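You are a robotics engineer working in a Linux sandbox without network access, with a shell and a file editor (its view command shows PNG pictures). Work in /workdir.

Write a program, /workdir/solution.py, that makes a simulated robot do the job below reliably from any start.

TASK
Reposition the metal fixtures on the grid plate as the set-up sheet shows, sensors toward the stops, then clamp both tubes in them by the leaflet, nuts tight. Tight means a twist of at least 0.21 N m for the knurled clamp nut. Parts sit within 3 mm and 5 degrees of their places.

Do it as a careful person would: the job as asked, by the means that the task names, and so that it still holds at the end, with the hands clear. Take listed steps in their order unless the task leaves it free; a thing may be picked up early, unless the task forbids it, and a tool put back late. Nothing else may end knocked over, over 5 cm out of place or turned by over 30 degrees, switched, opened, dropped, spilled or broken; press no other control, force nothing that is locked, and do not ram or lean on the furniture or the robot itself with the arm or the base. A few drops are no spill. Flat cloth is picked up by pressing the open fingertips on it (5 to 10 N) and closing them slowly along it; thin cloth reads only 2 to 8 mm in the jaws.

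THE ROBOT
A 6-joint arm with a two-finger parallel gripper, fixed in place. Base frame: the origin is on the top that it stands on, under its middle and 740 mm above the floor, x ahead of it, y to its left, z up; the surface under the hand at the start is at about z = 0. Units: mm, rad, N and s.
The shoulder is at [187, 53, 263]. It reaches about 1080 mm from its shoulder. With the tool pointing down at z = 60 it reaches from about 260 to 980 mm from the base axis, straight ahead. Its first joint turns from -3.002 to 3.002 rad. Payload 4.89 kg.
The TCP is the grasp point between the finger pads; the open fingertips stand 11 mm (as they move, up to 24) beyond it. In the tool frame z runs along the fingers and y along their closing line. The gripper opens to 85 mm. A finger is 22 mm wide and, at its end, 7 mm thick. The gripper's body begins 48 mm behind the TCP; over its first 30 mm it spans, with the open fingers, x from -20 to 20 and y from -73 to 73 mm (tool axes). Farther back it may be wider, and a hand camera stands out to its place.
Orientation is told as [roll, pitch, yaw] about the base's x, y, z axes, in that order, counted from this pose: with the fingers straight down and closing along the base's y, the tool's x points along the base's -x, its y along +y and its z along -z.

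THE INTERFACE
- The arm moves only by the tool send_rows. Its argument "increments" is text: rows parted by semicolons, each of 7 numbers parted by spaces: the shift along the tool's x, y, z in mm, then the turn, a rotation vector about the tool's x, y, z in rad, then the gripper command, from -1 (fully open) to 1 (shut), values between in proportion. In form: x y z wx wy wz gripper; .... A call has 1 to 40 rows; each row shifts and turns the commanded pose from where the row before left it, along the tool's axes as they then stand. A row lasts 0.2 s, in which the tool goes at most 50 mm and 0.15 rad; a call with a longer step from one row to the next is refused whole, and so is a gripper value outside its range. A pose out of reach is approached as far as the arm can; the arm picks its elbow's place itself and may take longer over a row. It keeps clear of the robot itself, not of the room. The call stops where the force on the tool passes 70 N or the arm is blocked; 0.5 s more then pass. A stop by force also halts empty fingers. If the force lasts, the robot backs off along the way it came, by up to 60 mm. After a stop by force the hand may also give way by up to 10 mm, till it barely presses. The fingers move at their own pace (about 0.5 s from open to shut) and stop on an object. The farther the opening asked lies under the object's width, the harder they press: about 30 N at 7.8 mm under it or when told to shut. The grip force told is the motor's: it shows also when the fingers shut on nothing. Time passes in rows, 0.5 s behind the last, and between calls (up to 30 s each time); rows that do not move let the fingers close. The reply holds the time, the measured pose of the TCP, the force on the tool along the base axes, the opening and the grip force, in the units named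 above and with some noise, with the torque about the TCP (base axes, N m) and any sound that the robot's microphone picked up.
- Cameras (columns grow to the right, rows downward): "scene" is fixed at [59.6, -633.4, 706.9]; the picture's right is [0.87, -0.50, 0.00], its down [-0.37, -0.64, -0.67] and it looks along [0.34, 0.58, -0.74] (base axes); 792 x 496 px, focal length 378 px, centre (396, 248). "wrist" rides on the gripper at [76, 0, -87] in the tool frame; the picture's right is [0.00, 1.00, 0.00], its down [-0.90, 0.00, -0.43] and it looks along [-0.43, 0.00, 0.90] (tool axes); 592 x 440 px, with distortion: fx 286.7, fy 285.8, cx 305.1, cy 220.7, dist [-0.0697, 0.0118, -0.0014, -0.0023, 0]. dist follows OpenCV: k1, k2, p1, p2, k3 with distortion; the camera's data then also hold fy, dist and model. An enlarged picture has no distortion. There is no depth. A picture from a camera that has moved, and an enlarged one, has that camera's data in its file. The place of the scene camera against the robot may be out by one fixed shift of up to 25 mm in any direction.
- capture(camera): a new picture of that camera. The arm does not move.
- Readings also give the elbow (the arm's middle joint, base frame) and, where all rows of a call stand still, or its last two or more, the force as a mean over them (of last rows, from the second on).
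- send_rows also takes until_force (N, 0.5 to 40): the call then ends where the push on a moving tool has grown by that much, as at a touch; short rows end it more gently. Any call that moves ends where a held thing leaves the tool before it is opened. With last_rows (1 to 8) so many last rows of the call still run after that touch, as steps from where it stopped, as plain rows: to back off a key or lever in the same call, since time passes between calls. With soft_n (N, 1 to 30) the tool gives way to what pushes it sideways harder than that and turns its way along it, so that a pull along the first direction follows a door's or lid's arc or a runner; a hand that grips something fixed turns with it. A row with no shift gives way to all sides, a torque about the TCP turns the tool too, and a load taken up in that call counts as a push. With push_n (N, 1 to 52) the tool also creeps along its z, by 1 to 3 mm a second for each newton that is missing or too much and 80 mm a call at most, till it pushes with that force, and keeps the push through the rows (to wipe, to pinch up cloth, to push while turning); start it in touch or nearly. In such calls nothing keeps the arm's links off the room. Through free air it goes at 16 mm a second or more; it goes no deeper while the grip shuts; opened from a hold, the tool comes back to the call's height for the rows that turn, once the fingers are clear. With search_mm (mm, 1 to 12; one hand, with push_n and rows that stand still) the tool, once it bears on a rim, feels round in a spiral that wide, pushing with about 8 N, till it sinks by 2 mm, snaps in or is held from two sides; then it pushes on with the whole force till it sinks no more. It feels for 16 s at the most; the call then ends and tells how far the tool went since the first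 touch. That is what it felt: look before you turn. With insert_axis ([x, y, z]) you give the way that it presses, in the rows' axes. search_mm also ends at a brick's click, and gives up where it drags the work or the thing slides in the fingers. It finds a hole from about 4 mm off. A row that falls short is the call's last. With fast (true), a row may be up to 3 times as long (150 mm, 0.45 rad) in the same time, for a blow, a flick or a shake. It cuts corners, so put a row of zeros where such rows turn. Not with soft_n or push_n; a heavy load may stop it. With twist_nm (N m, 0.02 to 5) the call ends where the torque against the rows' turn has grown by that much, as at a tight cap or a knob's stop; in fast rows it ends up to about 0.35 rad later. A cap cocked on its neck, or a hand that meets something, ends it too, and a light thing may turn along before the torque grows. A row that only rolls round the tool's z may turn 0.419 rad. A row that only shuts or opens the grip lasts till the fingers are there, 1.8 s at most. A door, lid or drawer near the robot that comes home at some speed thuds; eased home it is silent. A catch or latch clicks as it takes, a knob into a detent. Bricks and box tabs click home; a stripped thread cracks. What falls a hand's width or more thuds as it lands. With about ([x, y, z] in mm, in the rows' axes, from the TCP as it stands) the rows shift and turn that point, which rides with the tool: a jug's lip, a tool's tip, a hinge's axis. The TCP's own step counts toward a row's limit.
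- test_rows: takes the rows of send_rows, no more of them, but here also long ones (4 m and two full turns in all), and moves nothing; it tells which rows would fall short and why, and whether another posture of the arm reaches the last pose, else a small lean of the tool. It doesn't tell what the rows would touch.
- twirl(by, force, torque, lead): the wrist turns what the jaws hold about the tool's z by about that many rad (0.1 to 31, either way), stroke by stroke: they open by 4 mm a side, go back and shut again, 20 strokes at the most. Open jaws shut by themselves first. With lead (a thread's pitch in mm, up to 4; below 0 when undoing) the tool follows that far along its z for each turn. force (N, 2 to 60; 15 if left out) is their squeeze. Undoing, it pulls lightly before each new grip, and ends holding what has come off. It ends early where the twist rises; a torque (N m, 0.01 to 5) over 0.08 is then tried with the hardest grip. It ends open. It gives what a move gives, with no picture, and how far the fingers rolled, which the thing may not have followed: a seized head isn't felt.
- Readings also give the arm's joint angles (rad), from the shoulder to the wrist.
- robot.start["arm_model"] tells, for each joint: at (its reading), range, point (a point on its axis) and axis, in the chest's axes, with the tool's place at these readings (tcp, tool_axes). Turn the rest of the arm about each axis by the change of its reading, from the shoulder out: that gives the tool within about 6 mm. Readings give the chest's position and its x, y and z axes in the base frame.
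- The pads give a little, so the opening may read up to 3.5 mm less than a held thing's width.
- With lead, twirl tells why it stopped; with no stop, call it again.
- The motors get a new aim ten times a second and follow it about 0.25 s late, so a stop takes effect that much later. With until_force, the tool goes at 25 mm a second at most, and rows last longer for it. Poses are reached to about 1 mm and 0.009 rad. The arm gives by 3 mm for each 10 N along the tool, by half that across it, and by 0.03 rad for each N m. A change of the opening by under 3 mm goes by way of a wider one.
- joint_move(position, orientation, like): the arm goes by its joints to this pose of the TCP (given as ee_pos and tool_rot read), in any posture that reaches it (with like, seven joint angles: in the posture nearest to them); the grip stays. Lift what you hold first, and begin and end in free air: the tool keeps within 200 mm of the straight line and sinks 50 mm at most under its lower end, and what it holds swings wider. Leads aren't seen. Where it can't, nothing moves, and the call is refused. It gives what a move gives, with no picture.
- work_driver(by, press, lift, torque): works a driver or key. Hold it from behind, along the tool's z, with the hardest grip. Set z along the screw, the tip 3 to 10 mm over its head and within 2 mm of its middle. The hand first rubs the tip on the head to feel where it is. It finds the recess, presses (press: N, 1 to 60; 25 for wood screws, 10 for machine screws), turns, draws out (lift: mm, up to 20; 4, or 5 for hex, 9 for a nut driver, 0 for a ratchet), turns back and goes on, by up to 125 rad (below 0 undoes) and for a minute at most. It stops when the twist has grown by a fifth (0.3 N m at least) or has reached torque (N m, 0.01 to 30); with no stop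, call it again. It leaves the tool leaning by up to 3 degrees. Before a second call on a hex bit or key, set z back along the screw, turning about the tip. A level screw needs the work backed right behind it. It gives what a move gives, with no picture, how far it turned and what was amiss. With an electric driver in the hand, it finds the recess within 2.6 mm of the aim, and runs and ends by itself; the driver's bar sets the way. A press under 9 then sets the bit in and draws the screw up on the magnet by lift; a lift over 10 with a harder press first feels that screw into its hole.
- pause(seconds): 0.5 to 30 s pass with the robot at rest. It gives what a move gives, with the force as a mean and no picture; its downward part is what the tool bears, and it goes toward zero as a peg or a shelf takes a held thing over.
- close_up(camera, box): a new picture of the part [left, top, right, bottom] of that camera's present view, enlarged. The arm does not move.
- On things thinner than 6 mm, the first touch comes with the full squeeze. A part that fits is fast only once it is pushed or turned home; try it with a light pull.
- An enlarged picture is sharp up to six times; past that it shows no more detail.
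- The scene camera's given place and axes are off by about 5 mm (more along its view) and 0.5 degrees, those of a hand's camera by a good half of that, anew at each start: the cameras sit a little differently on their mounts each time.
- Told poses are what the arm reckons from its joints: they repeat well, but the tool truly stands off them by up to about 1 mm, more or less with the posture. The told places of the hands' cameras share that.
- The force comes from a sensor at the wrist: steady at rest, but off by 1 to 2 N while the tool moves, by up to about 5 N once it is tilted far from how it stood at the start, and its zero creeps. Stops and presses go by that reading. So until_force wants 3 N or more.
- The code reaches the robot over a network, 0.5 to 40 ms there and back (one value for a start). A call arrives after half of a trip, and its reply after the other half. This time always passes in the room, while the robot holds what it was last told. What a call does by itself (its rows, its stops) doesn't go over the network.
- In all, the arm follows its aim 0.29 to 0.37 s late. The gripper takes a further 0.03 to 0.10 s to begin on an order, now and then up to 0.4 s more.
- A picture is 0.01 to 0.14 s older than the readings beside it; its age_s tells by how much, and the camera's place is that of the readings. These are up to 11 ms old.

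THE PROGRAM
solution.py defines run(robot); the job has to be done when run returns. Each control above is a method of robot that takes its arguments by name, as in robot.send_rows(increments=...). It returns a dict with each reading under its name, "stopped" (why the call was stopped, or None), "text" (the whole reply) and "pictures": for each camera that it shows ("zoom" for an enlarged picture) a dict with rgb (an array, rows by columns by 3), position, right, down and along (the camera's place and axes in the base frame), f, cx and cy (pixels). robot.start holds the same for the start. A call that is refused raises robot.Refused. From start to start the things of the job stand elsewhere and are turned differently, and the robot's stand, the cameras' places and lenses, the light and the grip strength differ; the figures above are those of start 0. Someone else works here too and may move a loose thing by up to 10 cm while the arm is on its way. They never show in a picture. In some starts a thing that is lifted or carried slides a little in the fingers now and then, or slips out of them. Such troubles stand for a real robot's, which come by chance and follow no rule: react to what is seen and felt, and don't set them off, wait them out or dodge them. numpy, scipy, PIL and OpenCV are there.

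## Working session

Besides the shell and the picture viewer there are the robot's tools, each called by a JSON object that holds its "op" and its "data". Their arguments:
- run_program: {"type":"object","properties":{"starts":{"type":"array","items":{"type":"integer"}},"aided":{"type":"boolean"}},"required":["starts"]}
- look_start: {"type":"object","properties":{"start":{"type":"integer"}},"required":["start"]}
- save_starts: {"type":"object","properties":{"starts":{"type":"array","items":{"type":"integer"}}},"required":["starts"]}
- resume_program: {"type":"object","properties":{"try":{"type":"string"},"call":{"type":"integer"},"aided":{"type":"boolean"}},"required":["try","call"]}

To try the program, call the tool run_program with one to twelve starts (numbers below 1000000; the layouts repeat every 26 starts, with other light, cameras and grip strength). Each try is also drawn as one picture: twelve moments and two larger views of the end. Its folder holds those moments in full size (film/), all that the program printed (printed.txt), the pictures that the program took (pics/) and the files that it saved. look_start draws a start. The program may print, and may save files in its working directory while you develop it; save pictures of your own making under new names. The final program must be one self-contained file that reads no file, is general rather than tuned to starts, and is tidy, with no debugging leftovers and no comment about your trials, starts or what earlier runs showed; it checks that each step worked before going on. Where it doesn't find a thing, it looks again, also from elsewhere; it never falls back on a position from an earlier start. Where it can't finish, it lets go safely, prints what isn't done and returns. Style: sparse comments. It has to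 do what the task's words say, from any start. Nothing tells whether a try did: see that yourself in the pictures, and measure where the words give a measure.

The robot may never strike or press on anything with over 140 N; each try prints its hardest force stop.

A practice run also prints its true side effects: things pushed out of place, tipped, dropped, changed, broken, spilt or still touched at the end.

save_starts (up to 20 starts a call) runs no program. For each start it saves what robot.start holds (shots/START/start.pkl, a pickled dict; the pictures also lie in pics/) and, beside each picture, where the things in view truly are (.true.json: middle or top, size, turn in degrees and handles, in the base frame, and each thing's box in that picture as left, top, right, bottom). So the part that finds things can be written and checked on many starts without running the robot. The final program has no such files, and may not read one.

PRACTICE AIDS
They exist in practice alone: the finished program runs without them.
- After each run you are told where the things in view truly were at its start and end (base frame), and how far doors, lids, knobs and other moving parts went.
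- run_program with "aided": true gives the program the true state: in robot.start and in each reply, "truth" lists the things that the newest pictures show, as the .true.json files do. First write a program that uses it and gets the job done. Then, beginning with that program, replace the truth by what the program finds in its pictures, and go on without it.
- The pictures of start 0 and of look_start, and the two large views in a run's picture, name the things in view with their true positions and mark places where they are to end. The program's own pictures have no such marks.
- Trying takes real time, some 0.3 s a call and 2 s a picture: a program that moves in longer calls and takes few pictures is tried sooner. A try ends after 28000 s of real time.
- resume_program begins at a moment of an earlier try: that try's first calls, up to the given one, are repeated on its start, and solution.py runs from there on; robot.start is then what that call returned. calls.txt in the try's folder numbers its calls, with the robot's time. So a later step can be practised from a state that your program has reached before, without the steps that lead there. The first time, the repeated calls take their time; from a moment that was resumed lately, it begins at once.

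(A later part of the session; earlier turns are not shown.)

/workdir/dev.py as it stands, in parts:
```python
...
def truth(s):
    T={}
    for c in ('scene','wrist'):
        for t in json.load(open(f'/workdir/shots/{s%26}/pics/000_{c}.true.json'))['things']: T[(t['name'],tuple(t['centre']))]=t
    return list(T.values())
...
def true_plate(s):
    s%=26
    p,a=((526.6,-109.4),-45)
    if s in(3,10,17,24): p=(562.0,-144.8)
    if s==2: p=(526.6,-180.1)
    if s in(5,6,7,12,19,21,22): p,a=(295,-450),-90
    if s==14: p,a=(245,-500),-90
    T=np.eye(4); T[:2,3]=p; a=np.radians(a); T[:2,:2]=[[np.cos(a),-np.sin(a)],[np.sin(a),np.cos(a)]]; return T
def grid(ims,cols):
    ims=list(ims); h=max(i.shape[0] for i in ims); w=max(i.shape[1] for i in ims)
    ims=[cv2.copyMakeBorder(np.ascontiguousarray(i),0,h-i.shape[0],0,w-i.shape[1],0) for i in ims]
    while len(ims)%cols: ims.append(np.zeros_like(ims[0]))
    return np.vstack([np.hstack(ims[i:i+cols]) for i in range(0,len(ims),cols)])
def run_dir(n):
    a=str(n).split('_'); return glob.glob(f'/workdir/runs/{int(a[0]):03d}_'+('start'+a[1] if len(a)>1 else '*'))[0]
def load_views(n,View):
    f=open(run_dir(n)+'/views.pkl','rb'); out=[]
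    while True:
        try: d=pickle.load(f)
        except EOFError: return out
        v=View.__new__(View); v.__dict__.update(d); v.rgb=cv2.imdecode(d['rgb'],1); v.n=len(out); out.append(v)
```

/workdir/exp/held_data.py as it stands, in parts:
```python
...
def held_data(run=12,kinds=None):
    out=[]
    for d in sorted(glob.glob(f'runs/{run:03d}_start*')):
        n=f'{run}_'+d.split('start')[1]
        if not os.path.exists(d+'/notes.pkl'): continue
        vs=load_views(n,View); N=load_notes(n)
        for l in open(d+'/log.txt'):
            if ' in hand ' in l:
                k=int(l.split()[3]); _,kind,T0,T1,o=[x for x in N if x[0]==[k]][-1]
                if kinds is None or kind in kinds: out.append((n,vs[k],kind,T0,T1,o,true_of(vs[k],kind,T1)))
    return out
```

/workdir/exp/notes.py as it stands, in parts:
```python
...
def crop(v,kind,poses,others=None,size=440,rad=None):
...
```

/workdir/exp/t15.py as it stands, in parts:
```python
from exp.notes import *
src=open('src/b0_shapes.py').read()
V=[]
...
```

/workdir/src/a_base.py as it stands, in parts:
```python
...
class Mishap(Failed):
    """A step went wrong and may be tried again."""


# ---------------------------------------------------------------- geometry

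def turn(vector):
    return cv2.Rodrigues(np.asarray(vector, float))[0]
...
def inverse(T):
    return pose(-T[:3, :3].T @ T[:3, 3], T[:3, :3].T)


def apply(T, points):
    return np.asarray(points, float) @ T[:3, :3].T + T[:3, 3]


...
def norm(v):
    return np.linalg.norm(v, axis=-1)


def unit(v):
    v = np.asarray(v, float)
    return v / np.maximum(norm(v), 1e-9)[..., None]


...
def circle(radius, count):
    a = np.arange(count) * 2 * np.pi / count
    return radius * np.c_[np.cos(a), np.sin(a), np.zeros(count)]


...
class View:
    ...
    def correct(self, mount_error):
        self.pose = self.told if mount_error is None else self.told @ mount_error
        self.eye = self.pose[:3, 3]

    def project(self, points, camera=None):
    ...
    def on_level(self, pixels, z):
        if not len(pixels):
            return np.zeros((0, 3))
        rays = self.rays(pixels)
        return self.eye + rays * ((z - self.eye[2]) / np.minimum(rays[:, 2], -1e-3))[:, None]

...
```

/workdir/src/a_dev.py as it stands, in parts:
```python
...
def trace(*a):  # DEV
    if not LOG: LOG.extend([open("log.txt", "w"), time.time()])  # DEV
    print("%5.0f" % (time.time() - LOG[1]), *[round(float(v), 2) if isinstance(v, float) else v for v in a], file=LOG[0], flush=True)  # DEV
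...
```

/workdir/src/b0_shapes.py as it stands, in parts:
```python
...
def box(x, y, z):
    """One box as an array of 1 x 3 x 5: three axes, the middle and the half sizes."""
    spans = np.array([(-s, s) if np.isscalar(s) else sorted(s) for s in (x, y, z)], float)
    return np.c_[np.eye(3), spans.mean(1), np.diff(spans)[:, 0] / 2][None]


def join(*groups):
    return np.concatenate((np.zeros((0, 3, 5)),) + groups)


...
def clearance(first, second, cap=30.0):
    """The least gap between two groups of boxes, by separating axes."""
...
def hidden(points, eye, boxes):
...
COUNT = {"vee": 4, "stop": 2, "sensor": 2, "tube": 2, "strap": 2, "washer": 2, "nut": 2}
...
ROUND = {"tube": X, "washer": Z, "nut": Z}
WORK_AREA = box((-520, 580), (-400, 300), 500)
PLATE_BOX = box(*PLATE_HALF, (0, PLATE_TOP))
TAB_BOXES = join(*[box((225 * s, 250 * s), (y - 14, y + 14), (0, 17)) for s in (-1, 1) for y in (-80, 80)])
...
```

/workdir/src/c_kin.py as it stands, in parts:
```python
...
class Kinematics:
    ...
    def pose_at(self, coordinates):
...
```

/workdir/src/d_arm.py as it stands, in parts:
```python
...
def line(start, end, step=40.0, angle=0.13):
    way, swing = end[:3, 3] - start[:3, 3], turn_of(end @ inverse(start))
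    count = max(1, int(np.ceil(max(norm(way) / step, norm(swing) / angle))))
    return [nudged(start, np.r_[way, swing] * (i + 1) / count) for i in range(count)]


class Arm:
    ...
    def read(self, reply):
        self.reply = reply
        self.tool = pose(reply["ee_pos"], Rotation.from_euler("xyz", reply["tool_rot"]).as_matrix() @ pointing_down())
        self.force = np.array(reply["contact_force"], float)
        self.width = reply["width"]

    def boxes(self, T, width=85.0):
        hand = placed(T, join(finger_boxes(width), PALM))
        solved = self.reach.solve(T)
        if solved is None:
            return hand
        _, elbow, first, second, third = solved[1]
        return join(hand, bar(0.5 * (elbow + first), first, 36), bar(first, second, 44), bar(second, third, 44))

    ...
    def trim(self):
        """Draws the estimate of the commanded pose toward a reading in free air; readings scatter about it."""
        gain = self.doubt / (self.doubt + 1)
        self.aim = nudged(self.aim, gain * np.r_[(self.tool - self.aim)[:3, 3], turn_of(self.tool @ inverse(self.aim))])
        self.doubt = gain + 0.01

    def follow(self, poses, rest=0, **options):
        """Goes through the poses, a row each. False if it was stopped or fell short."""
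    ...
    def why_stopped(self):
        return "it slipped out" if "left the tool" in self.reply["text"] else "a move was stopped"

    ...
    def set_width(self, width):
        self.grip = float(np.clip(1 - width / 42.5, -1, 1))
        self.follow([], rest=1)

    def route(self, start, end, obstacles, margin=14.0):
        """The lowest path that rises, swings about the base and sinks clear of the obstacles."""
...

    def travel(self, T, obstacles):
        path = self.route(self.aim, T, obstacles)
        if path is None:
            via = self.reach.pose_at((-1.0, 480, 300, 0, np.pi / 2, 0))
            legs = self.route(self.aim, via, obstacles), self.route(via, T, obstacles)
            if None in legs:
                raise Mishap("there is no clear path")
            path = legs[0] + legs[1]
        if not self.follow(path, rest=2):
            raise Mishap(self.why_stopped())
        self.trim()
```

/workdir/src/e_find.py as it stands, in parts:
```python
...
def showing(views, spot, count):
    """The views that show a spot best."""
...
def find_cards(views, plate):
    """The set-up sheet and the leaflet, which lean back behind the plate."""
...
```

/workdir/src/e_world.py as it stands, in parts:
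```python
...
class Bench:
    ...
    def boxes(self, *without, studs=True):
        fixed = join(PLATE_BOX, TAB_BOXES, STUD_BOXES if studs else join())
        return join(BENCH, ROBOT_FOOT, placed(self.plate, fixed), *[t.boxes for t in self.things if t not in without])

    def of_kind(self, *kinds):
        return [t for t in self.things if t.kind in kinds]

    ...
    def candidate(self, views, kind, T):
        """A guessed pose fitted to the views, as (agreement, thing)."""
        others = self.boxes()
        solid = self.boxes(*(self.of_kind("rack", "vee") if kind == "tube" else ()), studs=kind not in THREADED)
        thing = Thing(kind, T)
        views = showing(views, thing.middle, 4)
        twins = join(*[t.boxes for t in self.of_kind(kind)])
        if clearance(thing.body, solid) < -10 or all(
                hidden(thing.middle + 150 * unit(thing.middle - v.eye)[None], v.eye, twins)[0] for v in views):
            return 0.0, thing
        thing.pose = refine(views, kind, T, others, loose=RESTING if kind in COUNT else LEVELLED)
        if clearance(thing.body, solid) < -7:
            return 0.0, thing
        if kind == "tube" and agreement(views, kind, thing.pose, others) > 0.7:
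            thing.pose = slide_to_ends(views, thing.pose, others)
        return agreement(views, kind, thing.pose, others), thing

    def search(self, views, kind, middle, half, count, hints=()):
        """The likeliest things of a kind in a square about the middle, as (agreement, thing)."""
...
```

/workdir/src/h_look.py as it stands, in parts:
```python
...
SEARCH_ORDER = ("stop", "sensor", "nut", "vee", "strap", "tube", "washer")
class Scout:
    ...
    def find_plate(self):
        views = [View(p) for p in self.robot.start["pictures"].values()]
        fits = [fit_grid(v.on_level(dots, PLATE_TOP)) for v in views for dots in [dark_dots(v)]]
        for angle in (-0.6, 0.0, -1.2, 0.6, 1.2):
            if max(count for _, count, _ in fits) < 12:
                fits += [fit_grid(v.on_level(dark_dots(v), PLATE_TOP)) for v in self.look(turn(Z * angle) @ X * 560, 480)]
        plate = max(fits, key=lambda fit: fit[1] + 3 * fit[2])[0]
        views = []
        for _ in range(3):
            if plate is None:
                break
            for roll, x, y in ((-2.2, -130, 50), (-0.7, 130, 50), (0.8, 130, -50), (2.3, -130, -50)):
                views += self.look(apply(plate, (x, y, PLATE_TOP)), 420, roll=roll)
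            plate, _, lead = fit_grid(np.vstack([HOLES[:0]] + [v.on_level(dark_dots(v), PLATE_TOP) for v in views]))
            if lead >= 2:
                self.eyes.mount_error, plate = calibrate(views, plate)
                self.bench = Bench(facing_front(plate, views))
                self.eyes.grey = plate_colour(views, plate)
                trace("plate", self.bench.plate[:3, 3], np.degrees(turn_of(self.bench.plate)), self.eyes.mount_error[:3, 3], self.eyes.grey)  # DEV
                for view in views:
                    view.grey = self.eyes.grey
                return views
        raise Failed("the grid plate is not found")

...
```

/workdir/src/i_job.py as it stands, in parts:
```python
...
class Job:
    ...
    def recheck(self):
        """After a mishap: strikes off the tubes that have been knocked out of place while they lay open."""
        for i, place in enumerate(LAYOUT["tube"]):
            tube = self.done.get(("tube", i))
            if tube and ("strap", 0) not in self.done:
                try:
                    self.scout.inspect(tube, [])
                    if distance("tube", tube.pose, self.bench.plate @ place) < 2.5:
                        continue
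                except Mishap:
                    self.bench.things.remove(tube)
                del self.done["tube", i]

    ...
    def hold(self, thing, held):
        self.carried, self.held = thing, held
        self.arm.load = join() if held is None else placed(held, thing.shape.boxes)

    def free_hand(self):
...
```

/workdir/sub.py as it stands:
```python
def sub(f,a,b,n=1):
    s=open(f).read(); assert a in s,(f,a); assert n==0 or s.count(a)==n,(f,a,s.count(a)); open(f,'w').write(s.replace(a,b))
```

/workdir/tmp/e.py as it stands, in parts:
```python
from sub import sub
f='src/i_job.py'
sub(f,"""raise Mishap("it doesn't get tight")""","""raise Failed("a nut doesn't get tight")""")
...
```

View /workdir/tmp/a.png

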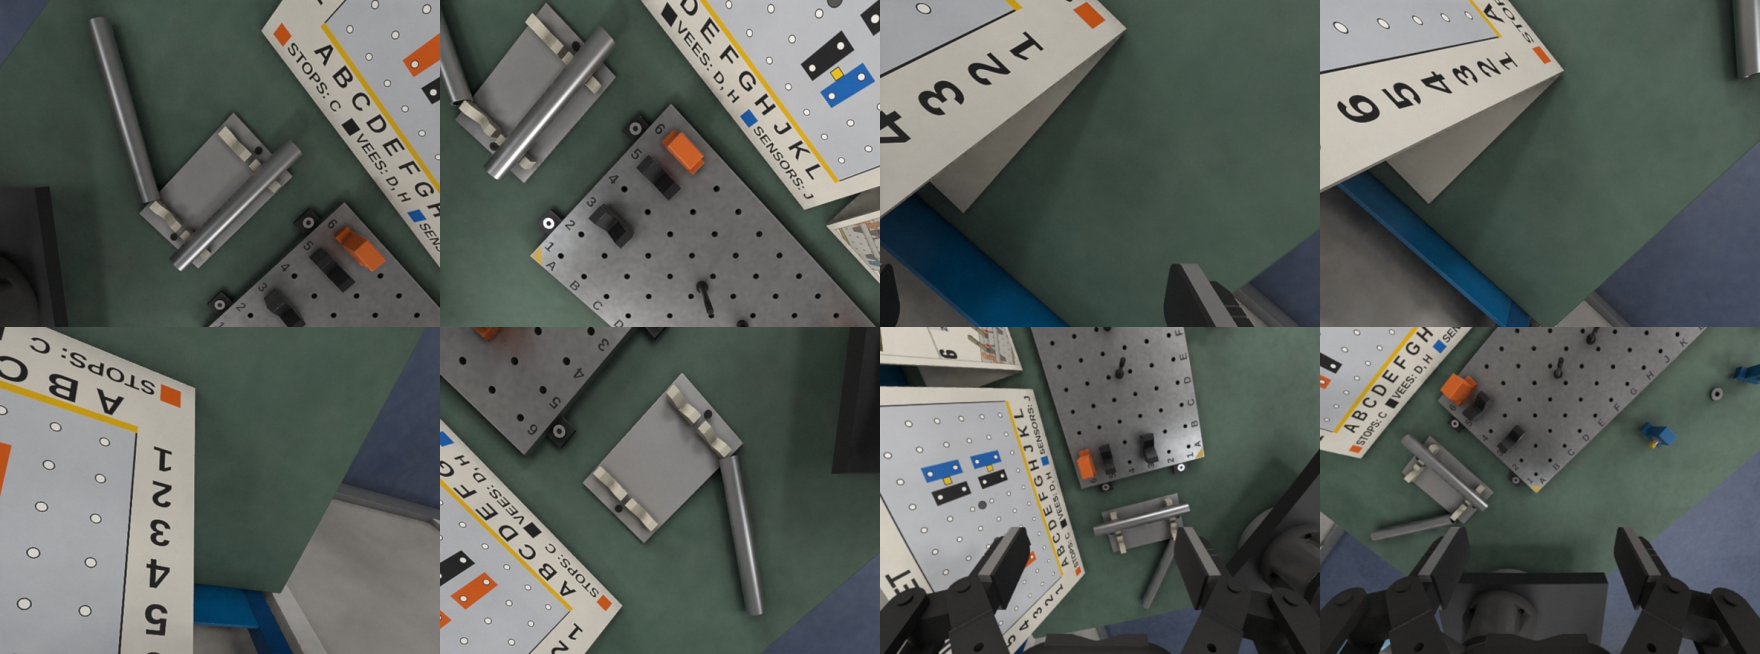

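View /workdir/runs/018_start50/film.png

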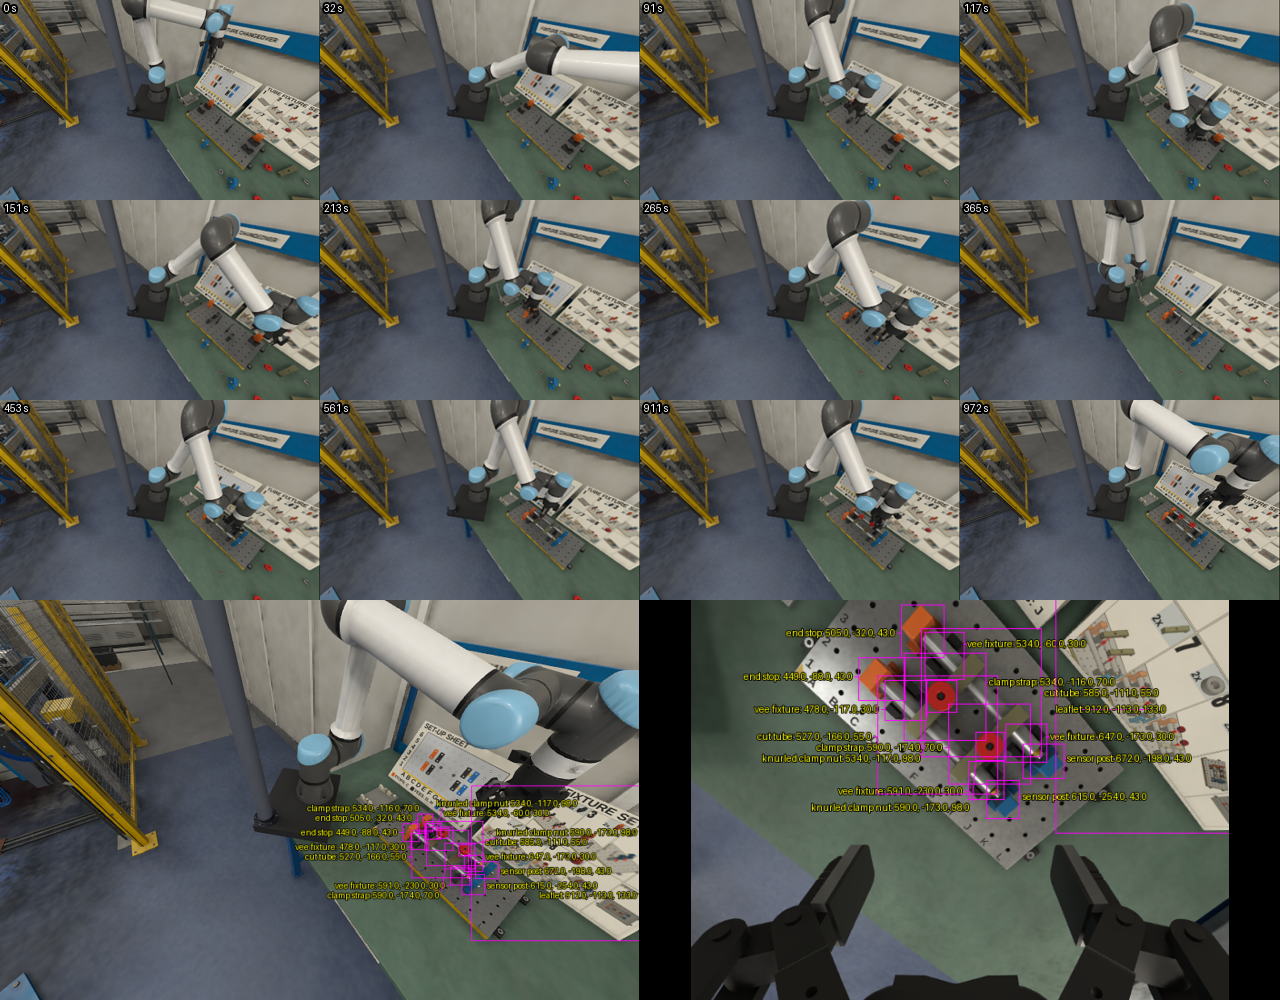

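```bash
cd /workdir && cat src/e_find.py; cat exp/t9.py
```

```text
# ---------------------------------------------------------------- finding things in pictures

CONTRAST = np.array([[1 / 3, 1 / 3, 1 / 3], [2.0, -2.0, 0.0], [0.0, -2.0, 2.0]], np.float32)
USUAL_AGREEMENT = {"vee": 0.75, "stop": 0.6, "sensor": 0.68, "tube": 0.52, "strap": 0.8, "washer": 0.78, "nut": 0.85,
                   "rack": 0.5}
USUAL_AGREEMENT["card"] = 0.7  # DEV
RESTING = (20, 20, 4, 0.15, 0.15, 0.5)
LEVELLED = (20, 20, 0.15, 0.003, 0.003, 0.5)


def ramp(value, low, high):
    return np.clip((value - low) / (high - low), 0, 1)


def plate_colour(views, plate):
    spots = apply(plate, HOLES[(HOLES[:, 0] < 200) & (HOLES[:, 1] < 100)] + (20, 20, 0))
    values = [sample(v.rgb, pixels)[v.inside(pixels)] for v in views for pixels in [v.project(spots)]]
    return np.median(np.vstack(values), 0).astype(np.float32)


def layers(view, kind, blur=0.7):
    """The picture relative to the plate's grey, and as a fourth layer how much it has the colour of a kind."""
    if getattr(view, "layer_kind", None) != kind:
        plain = (view.rgb.astype(np.float32) + 4) / (view.grey + 4)
        logs = np.log(cv2.GaussianBlur(plain, (0, 0), 0.8))
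        red, blue, light = logs[..., 0] - logs[..., 1], logs[..., 2] - logs[..., 1], logs[..., 1]
        glare = ramp(view.rgb.max(2).astype(np.float32), 235, 250)
        neutral = ramp(np.hypot(red, blue), 0.16, 0.06)
        if kind == "vee":
            around = np.maximum(cv2.blur(np.maximum(light, 0), (91, 91)), 0)
            match = neutral * ramp(light - around, -0.3, -0.6)
        elif kind == "stop":
            match = ramp(red, 0.1, 0.45) * ramp(blue, -0.2, -0.45)
        elif kind == "sensor":
            match = ramp(blue - red, 0.2, 0.7)
        elif kind == "nut":
            match = ramp(red + blue, 0.15, 0.55) * ramp(red, 0.1, 0.3)
        elif kind == "strap":
            match = np.maximum(ramp(0.4 * red - blue, 0.09, 0.2), glare) * ramp(red, 0.22, 0.12)
        elif kind == "card":
            match = ramp(light, 0.15, 0.4) * ramp(red, -0.14, -0.06)
        else:
            match = np.maximum(neutral, glare) * ramp(light, -0.8, -0.5)
        view.layer_kind, view.layer_cache = kind, {0: np.dstack([plain, match])}
    if blur not in view.layer_cache:
        view.layer_cache[blur] = cv2.GaussianBlur(view.layer_cache[0], (0, 0), blur)
    return view.layer_cache[blur]


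def edge_points(shape, T, eye, screens=None):
    """Visible edge points, the outward direction across each, its weight and whether it bounds the colour."""
    index, outline = shape.visible(T, eye)
    local = shape.points[index]
    n1, n2 = shape.normal1[index], shape.normal2[index]
    across = unit(np.cross(shape.along[index], apply(inverse(T), eye) - local))
    across *= np.where((across * (n1 + n2)).sum(1) < 0, -1, 1)[:, None]
    coloured = outline & (shape.owner[index] < len(shape.solids))
    cut = np.maximum(np.abs((across * n1).sum(1)) + np.abs((across * n2).sum(1)) - 1, 0)
    points = apply(T, local - across * (shape.rounding * cut * coloured * shape.sharp[index])[:, None])
    weight = shape.weight[index] * np.where(coloured | (shape.owner[index] < 0), 1.0, 0.4)
    keep = np.ones(len(points), bool) if screens is None else ~hidden(points + 2 * unit(eye - points), eye, screens)
    return points[keep], across[keep] @ T[:3, :3].T, weight[keep], coloured[keep]


def edge_offsets(view, kind, T, screens, span):
    """For the edges of a shape: how far from each the picture has its edge, and how clear that is."""
    points, across, weight, coloured = edge_points(SHAPES[kind], T, view.eye, screens)
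    keep = view.inside(view.project(points), 4) & ~hidden(2 * points - view.eye, view.eye, view.hand)
    points, across, weight, coloured = points[keep], across[keep], weight[keep], coloured[keep]
    if len(points) < 6:
        return None
    scale = view.scale(points.mean(0))
    step = max(span / 10, 0.4 / scale)
    shifts = np.arange(-13, 14) * step
    start = view.project(points)
    normal = view.project(points + across) - start
    tangent = normal[:, ::-1] * (1, -1)
    pixels = (start[:, None, None] + normal[:, None, None] * shifts[:, None, None]
              + tangent[:, None, None] * np.array([-1.0, 0.0, 1.0])[:, None])
    blur = 0.7 if step * scale < 1.2 else 1.5 if step * scale < 2.5 else 3.0
    profile = sample(layers(view, kind, blur), pixels).mean(2)
    change = profile[:, 4:] - profile[:, :-4]
    strength = norm(change[..., :3] @ CONTRAST.T) / (profile[..., :3].mean((1, 2))[:, None] + 0.15)
    strength = np.sqrt(strength + 0.01) - 0.1 - 0.8 * change[..., 3] * coloured[:, None]
    rated = strength[:, 1:-1] * np.exp(-0.5 * (shifts[3:-3] / max(span, 1.5 / scale)) ** 2)
    peak = (strength[:, 1:-1] >= strength[:, :-2]) & (strength[:, 1:-1] >= strength[:, 2:])
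    best = np.where(peak, rated, -1).argmax(1) + 1
    before, at, after = (strength[np.arange(len(best)), best + k] for k in (-1, 0, 1))
    offset = shifts[best + 2] + step * np.clip(0.5 * (after - before) / (2 * at - before - after + 1e-6), -1, 1)
    clear = ramp(at, 0.08, 0.3) * peak.any(1)
    inner = sample(layers(view, kind), start - normal * 2.5)[:, 3]
    return points, across, weight, offset, clear, np.where(coloured, inner, np.nan), np.full(len(points), scale)


def all_offsets(views, kind, T, screens, span):
    found = [f for f in (edge_offsets(v, kind, T, screens, span) for v in views) if f is not None]
    return [np.concatenate(column) for column in zip(*found)]


def refine(views, kind, T, screens, spans=(5.0, 3.5, 2.5, 1.5, 1.0), loose=RESTING, frame=None):
    """Moves a pose onto the edges in the views. loose: how far it is expected off, in the frame's axes."""
    shape, first = SHAPES[kind], T
    axes = np.eye(3) if frame is None else frame[:3, :3]
    prior = np.kron(np.eye(2), axes.T) / np.array(loose)[:, None]
    if kind in ROUND:
        prior = np.vstack([prior, np.r_[0, 0, 0, 1e3 * T[:3, :3] @ ROUND[kind]]])
    for span in spans:
        found = all_offsets(views, kind, T, screens, span)
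        if not found:
            break
        points, across, weight, offset, clear, _, scale = found
        middle = apply(T, shape.middle)
        slope = np.c_[across, np.cross(points - middle, across)]
        moved = np.r_[middle - apply(first, shape.middle), turn_of(T @ inverse(first))]
        noise = 0.1 + 0.3 / scale
        step = np.zeros(6)
        for tolerance in (1.0, 0.5, 0.3, 0.3):
            w = clear * weight / 15 / noise ** 2 / (1 + ((offset - slope @ step) / (noise + 0.4 * tolerance * span)) ** 2)
            step = np.linalg.solve(slope.T @ (slope * w[:, None]) + prior.T @ prior,
                                   slope.T @ (w * offset) - prior.T @ prior @ moved)
        T = shifted(pose(axes=turn(step[3:])) @ shifted(T, -middle), middle + step[:3])
    return T


def yellow_cap(views, T, screens):
    """Whether a sensor's cap shows where a pose has it; the post alone looks the same from front and back."""
    cap = apply(T, [(23, y, 37.7) for y in (-3, 0, 3)])
    solid = join(screens, placed(T, SHAPES["sensor"].boxes[:2]))
    seen = [ramp(np.log(red / blue), 0.3, 0.7).max() for v in views
            if v.inside(v.project(cap)).all() and not hidden(cap, v.eye, join(solid, v.hand)).any()
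            for red, _, blue, _ in [sample(layers(v, "sensor"), v.project(cap)).T]]
    return np.mean(seen) if seen else 0.8


def agreement(views, kind, T, screens):
    """How well edges and colour bear a pose out: about 1 for the right one."""
    found = all_offsets(views, kind, T, screens, 1.5)
    if not found or np.isnan(found[5]).all():
        return 0.0
    _, across, weight, offset, clear, inner, scale = found
    support = clear * np.exp(-0.5 * (offset / (0.5 + 0.5 / scale)) ** 2)
    mean = np.average(support, weights=weight)
    if kind == "tube":
        ends = weight * (np.abs(across @ T[:3, 0]) > 0.5)
        mean *= ramp((ends @ support + 5) / (ends.sum() + 10), -0.3, 0.5)
    if kind == "sensor":
        mean *= 0.5 + 0.5 * yellow_cap(views, T, screens)
    one_sided = norm(np.average((support - mean)[:, None] * across, 0, weight))
    share = weight.sum() / edge_points(SHAPES[kind], T, views[0].eye)[2].sum() / min(len(views), 2)
    return (mean - one_sided) * ramp(np.nanmean(inner), 0.05, 0.6) * ramp(share, 0, 0.5) / USUAL_AGREEMENT[kind]


def slide_to_ends(views, T, screens):
    """Shifts a tube along itself to where its ends are seen."""
    def ends(shift):
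        moved = T @ pose(X * shift)
        found = all_offsets(views, "tube", moved, screens, 2.5)
        return (found[2] * found[4] * np.exp(-found[3] ** 2 / 8))[np.abs(found[1] @ T[:3, 0]) > 0.5].sum() if found else 0
    return refine(views, "tube", T @ pose(X * max(np.arange(-48, 49, 3.0), key=ends)), screens, (2.5, 1.5, 1.0))


def level_grid(middle, half, step):
    ticks = np.arange(-half, half + step / 2, step)
    return middle + np.stack([*np.meshgrid(ticks, ticks), np.zeros((len(ticks),) * 2)], -1)


def evidence(view, kind, middle, cells, cell):
    """Maps on a level through the middle: 16 directions of edge, then 16 of edge with the kind's colour inside."""
    grid = level_grid(middle, cells * cell, cell / 2)
    pixels = view.project(grid)
    patch = sample(layers(view, kind, 0.7 if view.scale(middle) * cell < 4 else 1.5), pixels)
    valid = cv2.erode(view.inside(pixels).astype(np.float32), np.ones((5, 5)))
    feature = np.log(patch[..., :3] + 0.05) @ CONTRAST.T
    gx, gy = (cv2.Sobel(feature, -1, *d, scale=0.25) for d in ((1, 0), (0, 1)))
    xx, yy, xy = (gx * gx).sum(2), (gy * gy).sum(2), (gx * gy).sum(2)
    amount = ramp(np.sqrt(xx + yy), 0.04, 0.25) * valid / (xx + yy + 1e-6)
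    colour = cv2.GaussianBlur(patch[..., 3], (0, 0), 2.0)
    cx, cy = (cv2.Sobel(colour, -1, *d, scale=0.7) * valid for d in ((1, 0), (0, 1)))
    plain, tinted = [], []
    for a in np.arange(16) * np.pi / 8:
        if len(plain) < 8:
            edge = np.maximum((np.cos(2 * a) * (xx - yy) + np.sin(2 * a) * 2 * xy - 0.5 * (xx + yy)) * 2 * amount, 0)
            plain.append(cv2.GaussianBlur(cv2.dilate(edge.astype(np.float32), np.ones((3, 3))), (0, 0), 1.2)[::2, ::2])
        else:
            plain.append(plain[-8])
        tinted.append(0.5 * plain[-1] - 0.5 * (np.cos(a) * cx + np.sin(a) * cy)[::2, ::2])
    return np.array(plain + tinted, np.float32), valid[::2, ::2]


def guesses(views, kind, spot, rests, levels, window, count):
    """The resting poses within a window about a spot that match the views best."""
    shape = SHAPES[kind]
    cell = 2.0
    inner = int(window / cell)
    cells = inner + int(1.3 * shape.radius / cell) + 3
    found, maps = [], {}
    for rest in rests if views else ():
        upright = kind in ROUND and abs(rest[2, :3] @ ROUND[kind]) > 0.99
        twofold = any(abs((rest @ s @ inverse(rest))[2, 2] - 1) < 1e-3 for s in shape.symmetry[1:])
        yaws = [0.0] if upright else np.arange(0, np.pi * (1 if twofold else 2), 3.2 * cell / shape.radius)
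        for level in levels:
            if level == PLATE_TOP and kind in FIXTURES and rest[2, 2] > 0.9:
                level -= PIN
            middle = np.r_[spot[:2], level + apply(rest, shape.middle)[2]]
            plane = np.r_[spot[:2], 20 * round(middle[2] / 20)]
            if plane[2] not in maps:
                maps[plane[2]] = [[np.lib.stride_tricks.sliding_window_view(m, (2 * inner + 1,) * 2, (-2, -1))
                                   for m in evidence(v, kind, plane, cells, cell)] for v in views]
            for yaw in yaws:
                axes = turn(Z * yaw) @ rest[:3, :3]
                T = pose(middle - axes @ shape.middle, axes)
                total, seen, full = 0.0, 0.0, 0.0
                for view, (windows, valid) in zip(views, maps[plane[2]]):
                    points, across, weight, coloured = edge_points(shape, T, view.eye)
                    pick = np.searchsorted(np.cumsum(weight), (np.arange(48) + 0.5) * weight.sum() / 48)
                    ray = points[pick] - view.eye
                    flat = view.eye + ray * ((plane[2] - view.eye[2]) / ray[:, 2:]) - plane
                    col, row = np.clip(np.round(flat[:, :2] / cell) + cells - inner, 0, 2 * (cells - inner)).astype(int).T
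                    direction = np.round(np.arctan2(across[pick, 1], across[pick, 0]) * 8 / np.pi).astype(int) % 16
                    total = total + windows[direction + 16 * coloured[pick], row, col].sum(0)
                    seen = seen + 4 * valid[row[::4], col[::4]].sum(0)
                    full += 48
                score = total / (0.85 * seen + 0.15 * full + 6)
                for _ in range(2):
                    row, col = np.unravel_index(score.argmax(), score.shape)
                    found.append((score[row, col], shifted(T, cell * np.array([col - inner, row - inner, 0]))))
                    score[max(row - 10, 0):row + 11, max(col - 10, 0):col + 11] = -1
    found.sort(key=lambda item: -item[0])
    best = []
    for score, T in found:
        if score < max(0.25, 0.65 * found[0][0]) or len(best) == count:
            break
        if all(distance(kind, T, other) > 3 * cell + 0.1 * shape.radius for _, other in best):
            best.append((score, T))
    return best


def distance(kind, first, second):
    """How far the ends of a thing lie apart in two poses, its symmetry taken into account."""
    shape = SHAPES[kind]
    marks = np.array([ROUND[kind], -ROUND[kind]]) if kind in ROUND else np.vstack([np.eye(3), -np.eye(3)])
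    marks = shape.middle + marks * shape.radius
    return min(norm(apply(first @ s, marks) - apply(second, marks)).max() for s in shape.symmetry)


def showing(views, spot, count):
    """The views that show a spot best."""
    def rating(view):
        pixel = view.project(spot)
        room = min(pixel.min(), (view.size - pixel).min()) / view.scale(spot)
        return -1 if hidden(spot[None], view.eye, view.hand)[0] else min(room + 20, 90) * min(view.scale(spot), 1.5)
    return sorted((v for v in views if rating(v) > 0), key=rating, reverse=True)[:count]


def colour_map(views, kind, grid):
    total, seen = np.zeros((2,) + grid.shape[:2], np.float32)
    for view in views:
        pixels = view.project(grid)
        valid = view.inside(pixels)
        valid[valid] = ~hidden(grid[valid], view.eye, view.hand)
        if valid.any():
            total[valid] += sample(layers(view, kind, 1.5), pixels[valid])[:, 3]
            seen += valid
    return total / np.maximum(seen, 1), seen > 0


def colour_spots(views, kind, grid, weight, window):
    """Middles of windows that together cover all places with the colour of a kind."""
    amount = cv2.GaussianBlur(weight * colour_map(views, kind, grid)[0], (0, 0), 2.5)
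    while amount.max() > 0.15:
        spot = grid[np.unravel_index(amount.argmax(), amount.shape)]
        amount[np.abs(grid - spot).max(2) <= window - 5] = 0
        yield spot


def find_cards(views, plate):
    """The set-up sheet and the leaflet, which lean back behind the plate."""
    step, half = 4.0, 720.0
    x, y, yaw = np.meshgrid(np.arange(-420, 421, 6.0), np.arange(125, 300, 5.0), np.radians(np.arange(-21, 22, 1.5)))
    score = np.zeros(x.shape)
    for height in (0.0, 30.0, 70.0, 120.0):
        white, seen = colour_map(views, "card", apply(plate, level_grid(Z * height * CARD_LEAN[2, 2], half, step)))
        white = cv2.GaussianBlur(cv2.morphologyEx(white, cv2.MORPH_CLOSE, np.ones((3, 3))), (0, 0), 1.0)
        white[~seen] = np.nan
        back = height * CARD_LEAN[1, 2]
        pairs = [((u, 6), (u, -6)) for u in np.linspace(-200, 200, 8)] if not height else [
            ((208 * s, back), (220 * s, back)) for s in (-1, 1)]
        for pair in pairs:
            inside, outside = (sample(white, (np.stack([x + u * np.cos(yaw) - v * np.sin(yaw),
                                                        y + u * np.sin(yaw) + v * np.cos(yaw)], -1) + half) / step)
                               for u, v in pair)
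            score += np.nan_to_num(inside - outside, nan=0.3) / 14
    cards = []
    while score.max() > 0.35 and len(cards) < 2:
        i = np.unravel_index(score.argmax(), score.shape)
        T = plate @ pose((x[i], y[i], 0), turn(Z * yaw[i]))
        if DEBUG: print("card", score[i], x[i], y[i], yaw[i])  # DEV
        cards.append(Thing("card", refine(views, "card", T, join(), (5.0, 3.5, 2.5), LEVELLED)))
        score[np.abs(x - x[i]) < 400] = 0
    return cards


from dev import *
import sys,time
G=lib(); globals().update(G)
from exp.t8 import data,S
def overlay(v,things,crop=None):
    im=v.rgb[:,:,::-1].copy()
    for t in things:
        for u in v.project(edge_points(t.shape,t.pose,v.eye)[0]):
            if abs(u).max()<3000: cv2.circle(im,(int(u[0]*16),int(u[1]*16)),10,(255,0,255),-1,cv2.LINE_AA,4)
    return im
def survey(s,kinds=('card','rack','stop','sensor','nut','vee','tube','strap','washer'),verbose=True):
    vs,P=data(s); vs=vs[:13]; g=plate_colour(vs,P)
    for v in vs: v.grey=g
    B=Bench(P); tr=truth(s); o=[]
    for k in kinds:
        t0=time.time(); n={'card':2,'rack':1}.get(k) or COUNT[k]
        G['DEBUG']=k in sys.argv
        r=[(agreement(vs,k,t.pose,join()),t) for t in find_cards(vs,P)] if k=='card' else B.search(vs,k,P[:3,3],680,n+('more' in sys.argv)); e=[]
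        for i,(sc,t) in enumerate(r):
            T=t.pose; c=apply(T,(t.shape.corners.min(0)+t.shape.corners.max(0))/2)
            d=min([norm(c-x['centre']) for x in tr if k in x['name']],default=-1)
            e.append(('%.2f'%sc)+('/%.0f'%d if d>2.5 else '') if i<n else '(%.2f)'%sc)
            if i<n: B.things.append(t)
        o.append(f'{k[:4]} '+' '.join(e)+' %.0fs'%(time.time()-t0))
    if verbose: print(s,' | '.join(o),flush=True)
    pickle.dump((P,[(t.kind,t.pose) for t in B.things]),open(f'tmp/bench{s}.pkl','wb'))
    return vs,B
if __name__=='__main__':
    for s in [int(a) for a in sys.argv[1:] if a.isdigit()] or S:
        vs,B=survey(s)
    cv2.imwrite('tmp/a.png',grid([overlay(vs[i],B.things) for i in (0,4,5,7,8,11)],3))
```

```bash
cd /workdir && cat > exp/t24.py <<'E'
# re-run the survey of a full run offline: t24.py 18_50 [kind]
from exp.notes import *
import time
def survey(n,debug=(),more=0):
    s=int(n.split('_')[1]); vs=load_views(n,View)
    log=open(run_dir(n)+'/log.txt').read(); k=log[:log.index('found')].count('VIEW'); vs=vs[:k]
    me=inverse(vs[-1].told)@vs[-1].pose
    for v in vs: v.correct(me); v.grey=vs[-1].grey
    P=true_plate(s); B=Bench(P); B.things+=find_cards(vs,P); o=[]
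    for k in ('rack',)+SEARCH_ORDER:
        G['DEBUG']=k in debug; t0=time.time(); c=COUNT.get(k,1); tr=[x['centre'] for x in truth(s) if k in x['name']]
        r=B.search(vs,k,P[:3,3],680,c+more); e=[]
        for i,(sc,t) in enumerate(r):
            d=min([norm(apply(t.pose,(t.shape.corners.min(0)+t.shape.corners.max(0))/2)-x) for x in tr],default=0)
            e.append('%.2f'%sc+('/%.0f'%d if d>3 else ''))
            if i<c: B.things.append(t)
        o.append(f'{k[:4]} '+' '.join(e)+(' %.0fs'%(time.time()-t0) if time.time()-t0>10 else ''))
    print(n,' | '.join(o),flush=True)
    return vs,B
if __name__=='__main__':
    for n in [a for a in sys.argv[1:] if '_' in a]: vs,B=survey(n,sys.argv,'more' in sys.argv)
    ims=[crop(v,t.kind,[t.pose],B.boxes(t),size=330) for k in sys.argv if k in COUNT for t in B.of_kind(k) for v in showing(vs,t.middle,4)]
    if ims: cv2.imwrite('tmp/a.png',grid(ims,4))
E
./py exp/t24.py 18_50 tube; nproc
```

```text
tube 1 1.27 [352.72  98.83  31.55] [-0.  0.  1.]
tube 1 0.62 [357.78  94.46  31.95] [-0.01 -0.    1.  ]
tube 1 0.85 [408.54 386.23  12.15] [-0.02  0.    1.  ]
18_50 rack 1.20 | stop 1.14 1.14 | sens 1.12 1.06 | nut 0.95 0.88 | vee 1.13 1.02 0.94 0.90 | stra 1.01 0.92 | tube 1.27 0.85/256 | wash 1.00 0.86
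2
```

View /workdir/tmp/a.png

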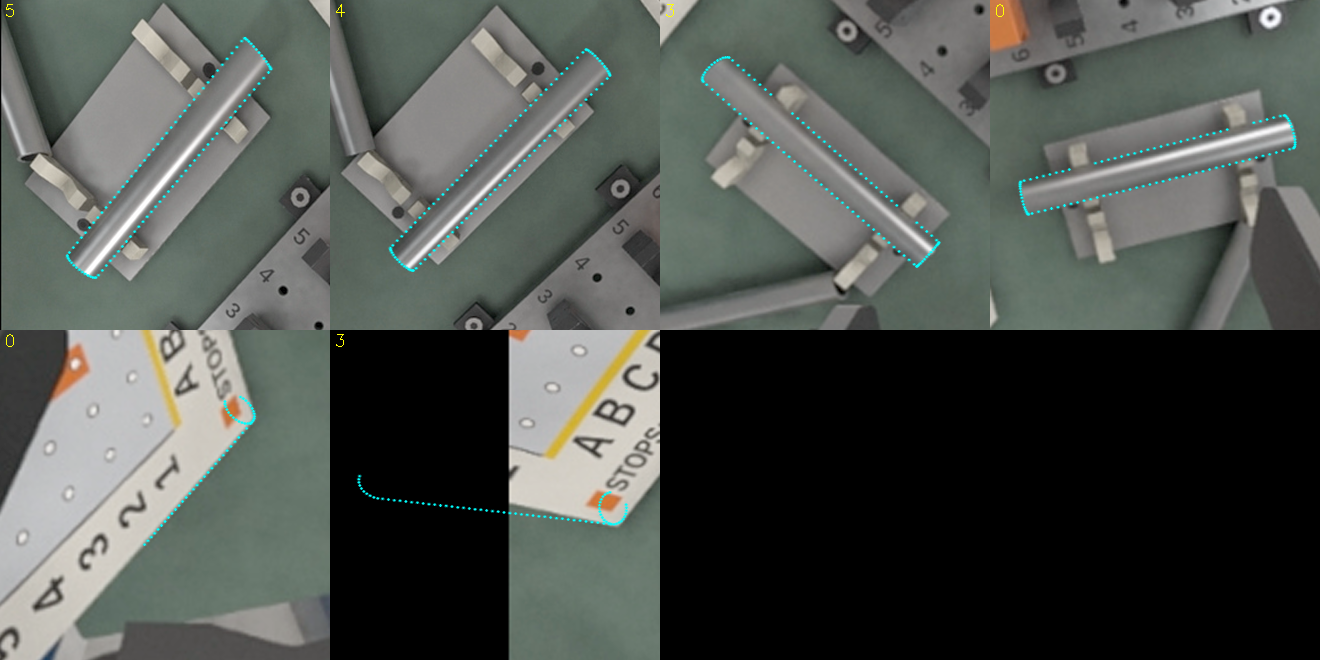

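```bash
cd /workdir && cat > exp/t25.py <<'E'
from exp.notes import *
ims=[]
for s in (0,2,3,5,14,24):
    v=View(pic(f'shots/{s}/pics/000_scene.png')); P=true_plate(s); im=v.rgb[:,:,::-1].copy()
    for y,c in ((385,(0,255,255)),):
        for z in (0,100,200,300,400,500,600):
            u=v.project(apply(P,[(x,y,z) for x in range(-600,900,50)]))
            for p in u: cv2.circle(im,tuple(int(a) for a in p),2,c,-1)
    ims.append(cv2.resize(im,None,fx=.75,fy=.75,interpolation=cv2.INTER_AREA))
cv2.imwrite('tmp/a.png',grid(ims,3))
for n in ('18_50','18_39','18_47','15_14','15_2','15_3'):
    s=int(n.split('_')[1]); P=true_plate(s); pts=[]; gs=[]
    for v in load_views(n,View):
        if v.grey is None: continue
        L=np.log(v.rgb.astype(float)+4)-np.log(v.grey+4); r,b=L[...,0]-L[...,1],L[...,2]-L[...,1]
        g=cv2.erode(((r<-.15)&(b<-.03)).astype(np.uint8),np.ones((5,5)))[::4,::4]
        yy,xx=np.nonzero(g)
        if len(xx): gs.append(apply(inverse(P),v.on_level(np.c_[xx,yy]*4.,0)))
    gs=np.vstack(gs); print(n,np.percentile(gs[:,0],[.002,99.998]),np.percentile(gs[:,1],[.002,99.998]))
E
./py exp/t25.py
```

```text
18_50 [-626.25  627.32] [-407.4   392.99]
18_39 [-591.82  624.67] [-404.4   387.39]
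18_47 [-625.28  624.79] [-405.99  376.27]
15_14 [-622.29  626.59] [-405.4   390.12]
15_2 [-572.    626.52] [-408.78  392.18]
15_3 [-625.1   625.51] [-405.59  376.25]
```

View /workdir/tmp/a.png

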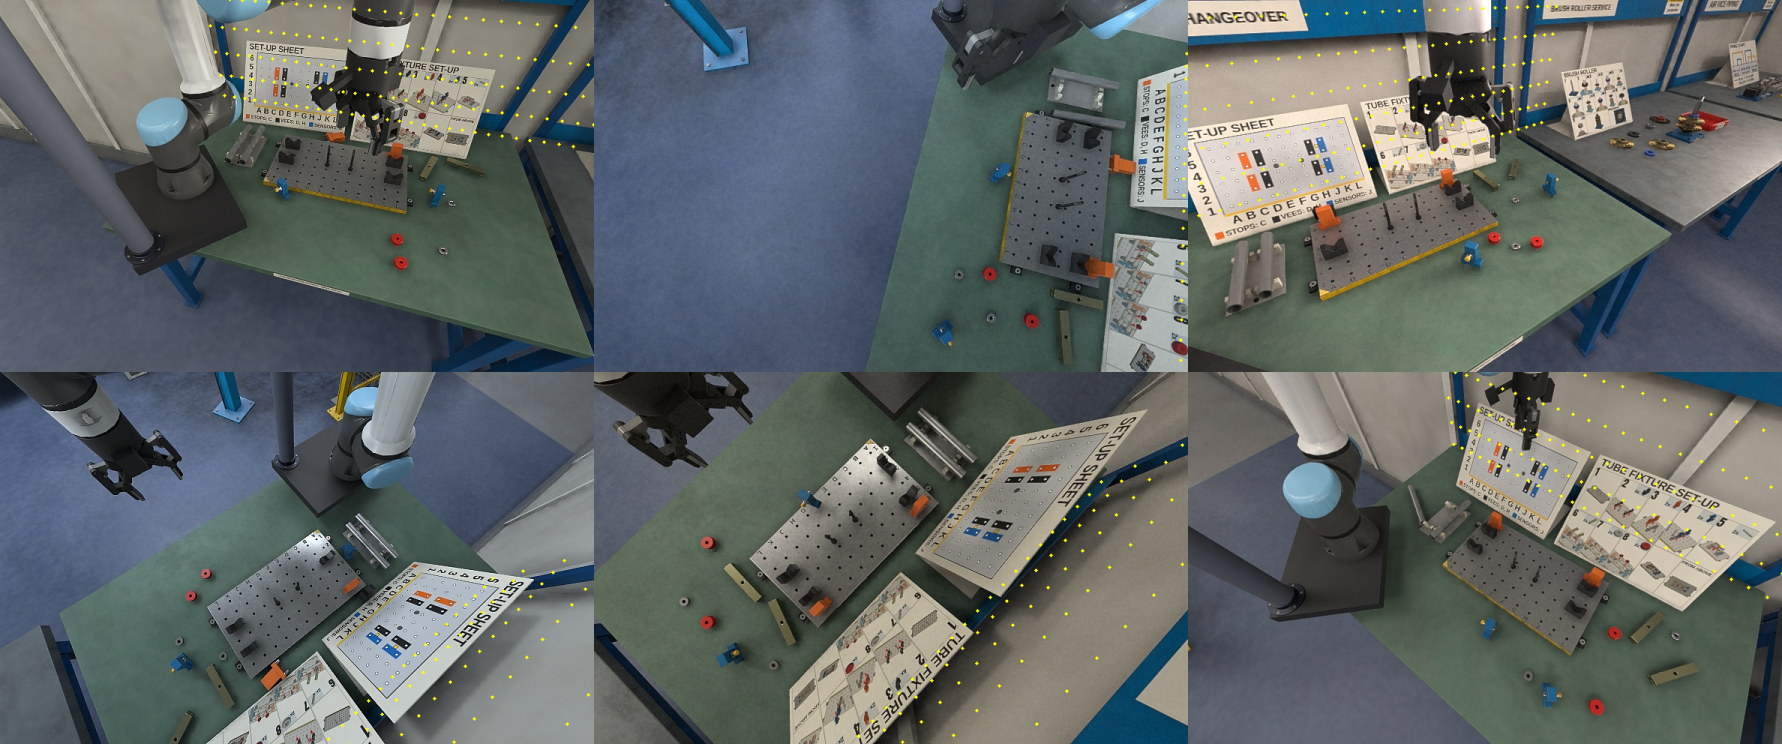

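```bash
cd /workdir && cat > tmp/p.py <<'E'
from sub import sub
sub('src/b0_shapes.py','WORK_AREA = box((-520, 580), (-400, 300), 500)\n','WORK_AREA = box((-560, 600), (-400, 300), 500)\nBACK_FRAME = box(3000, (372, 600), (0, 2000))\n')
sub('src/e_world.py','fixed = join(PLATE_BOX, TAB_BOXES,','fixed = join(BACK_FRAME, PLATE_BOX, TAB_BOXES,')
sub('src/e_world.py','''        twins = join(*[t.boxes for t in self.of_kind(kind)])
        if clearance(thing.body, solid) < -10 or all(
                hidden(thing.middle + 150 * unit(thing.middle - v.eye)[None], v.eye, twins)[0] for v in views):
''','''        alike = join(*[t.boxes for t in self.of_kind(kind, "card")])
        if clearance(thing.body, solid) < -10 or all(
                hidden(thing.middle + 150 * unit(thing.middle - v.eye)[None], v.eye, alike)[0] for v in views):
''')
sub('src/d_arm.py','''    def travel(self, T, obstacles):
        path = self.route(self.aim, T, obstacles)
        if path is None:
            via = self.reach.pose_at((-1.0, 480, 300, 0, np.pi / 2, 0))
            legs = self.route(self.aim, via, obstacles), self.route(via, T, obstacles)
            if None in legs:
                raise Mishap("there is no clear path")
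            path = legs[0] + legs[1]
        if not self.follow(path, rest=2):
            raise Mishap(self.why_stopped())
        self.trim()
''','''    def travel(self, T, obstacles):
        start, path = self.aim, self.route(self.aim, T, obstacles)
        if path is None:
            via = self.reach.pose_at((-1.0, 420, 300, 0, np.pi / 2, 0))
            legs = self.route(start, via, obstacles), self.route(via, T, obstacles)
            if None in legs:
                raise NoPath("there is no clear path")
            path = legs[0] + legs[1]
        if inject(self, path): raise Mishap("dropped on purpose")  # DEV
        if not self.follow(path, rest=2):
            mishap = Mishap(self.why_stopped())
            if "blocked" in self.reply["text"]:
                reached = np.argmin([norm((T - self.tool)[:3, 3]) for T in path])
                self.follow(line(self.aim, ([start, start] + path)[reached], 20.0))
            raise mishap
        self.trim()
''')
sub('src/a_base.py','''    """A step went wrong and may be tried again."""
''','''    """A step went wrong and may be tried again."""


class NoPath(Mishap):
    """A move was not begun."""
''')
sub('src/h_look.py','''            except Mishap:
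                continue
''','''            except NoPath:
                continue
            except Mishap:
                break
''')
sub('src/h_look.py','@ X * 560, 480)','@ X * 420, 480)')
open('src/a_dev.py','a').write('''INJECT = {"rate": 0.0, "kind": None, "rng": None}  # DEV
def inject(arm, path):  # DEV
    if INJECT["rng"] is None: INJECT["rng"] = np.random.default_rng(int(abs(arm.robot.start["pictures"]["wrist"]["f"]) * 1e4))  # DEV
    if not len(arm.load) or len(path) < 4 or INJECT["rng"].random() >= INJECT["rate"] * {"vee": 0.3, "stop": 0.5, "sensor": 0.6}.get(INJECT["kind"], 1): return False  # DEV
    n = int(len(path) * INJECT["rng"].uniform(0.35, 1.05)); trace("INJECT", INJECT["kind"], n, len(path))  # DEV
    arm.follow(path[:n], rest=1); arm.set_width(min(arm.width + 14, 85)); arm.set_width(0); return True  # DEV
''')
sub('src/i_job.py','''        self.carried, self.held = thing, held
''','''        self.carried, self.held = thing, held
        INJECT["kind"] = thing.kind  # DEV
''')
E
./py tmp/p.py; ./build; (./py exp/t24.py 18_50 18_46 15_25 14_17 more > tmp/o1.txt &  ./py exp/t24.py 15_19 15_2 15_1 12_4 more > tmp/o2.txt; wait); cat tmp/o1.txt tmp/o2.txt
```

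```text
1847 solution.py
Still running in the background as job /tmp/bash_jobs.1000/e07fea1578c0 (pid 5091).
```

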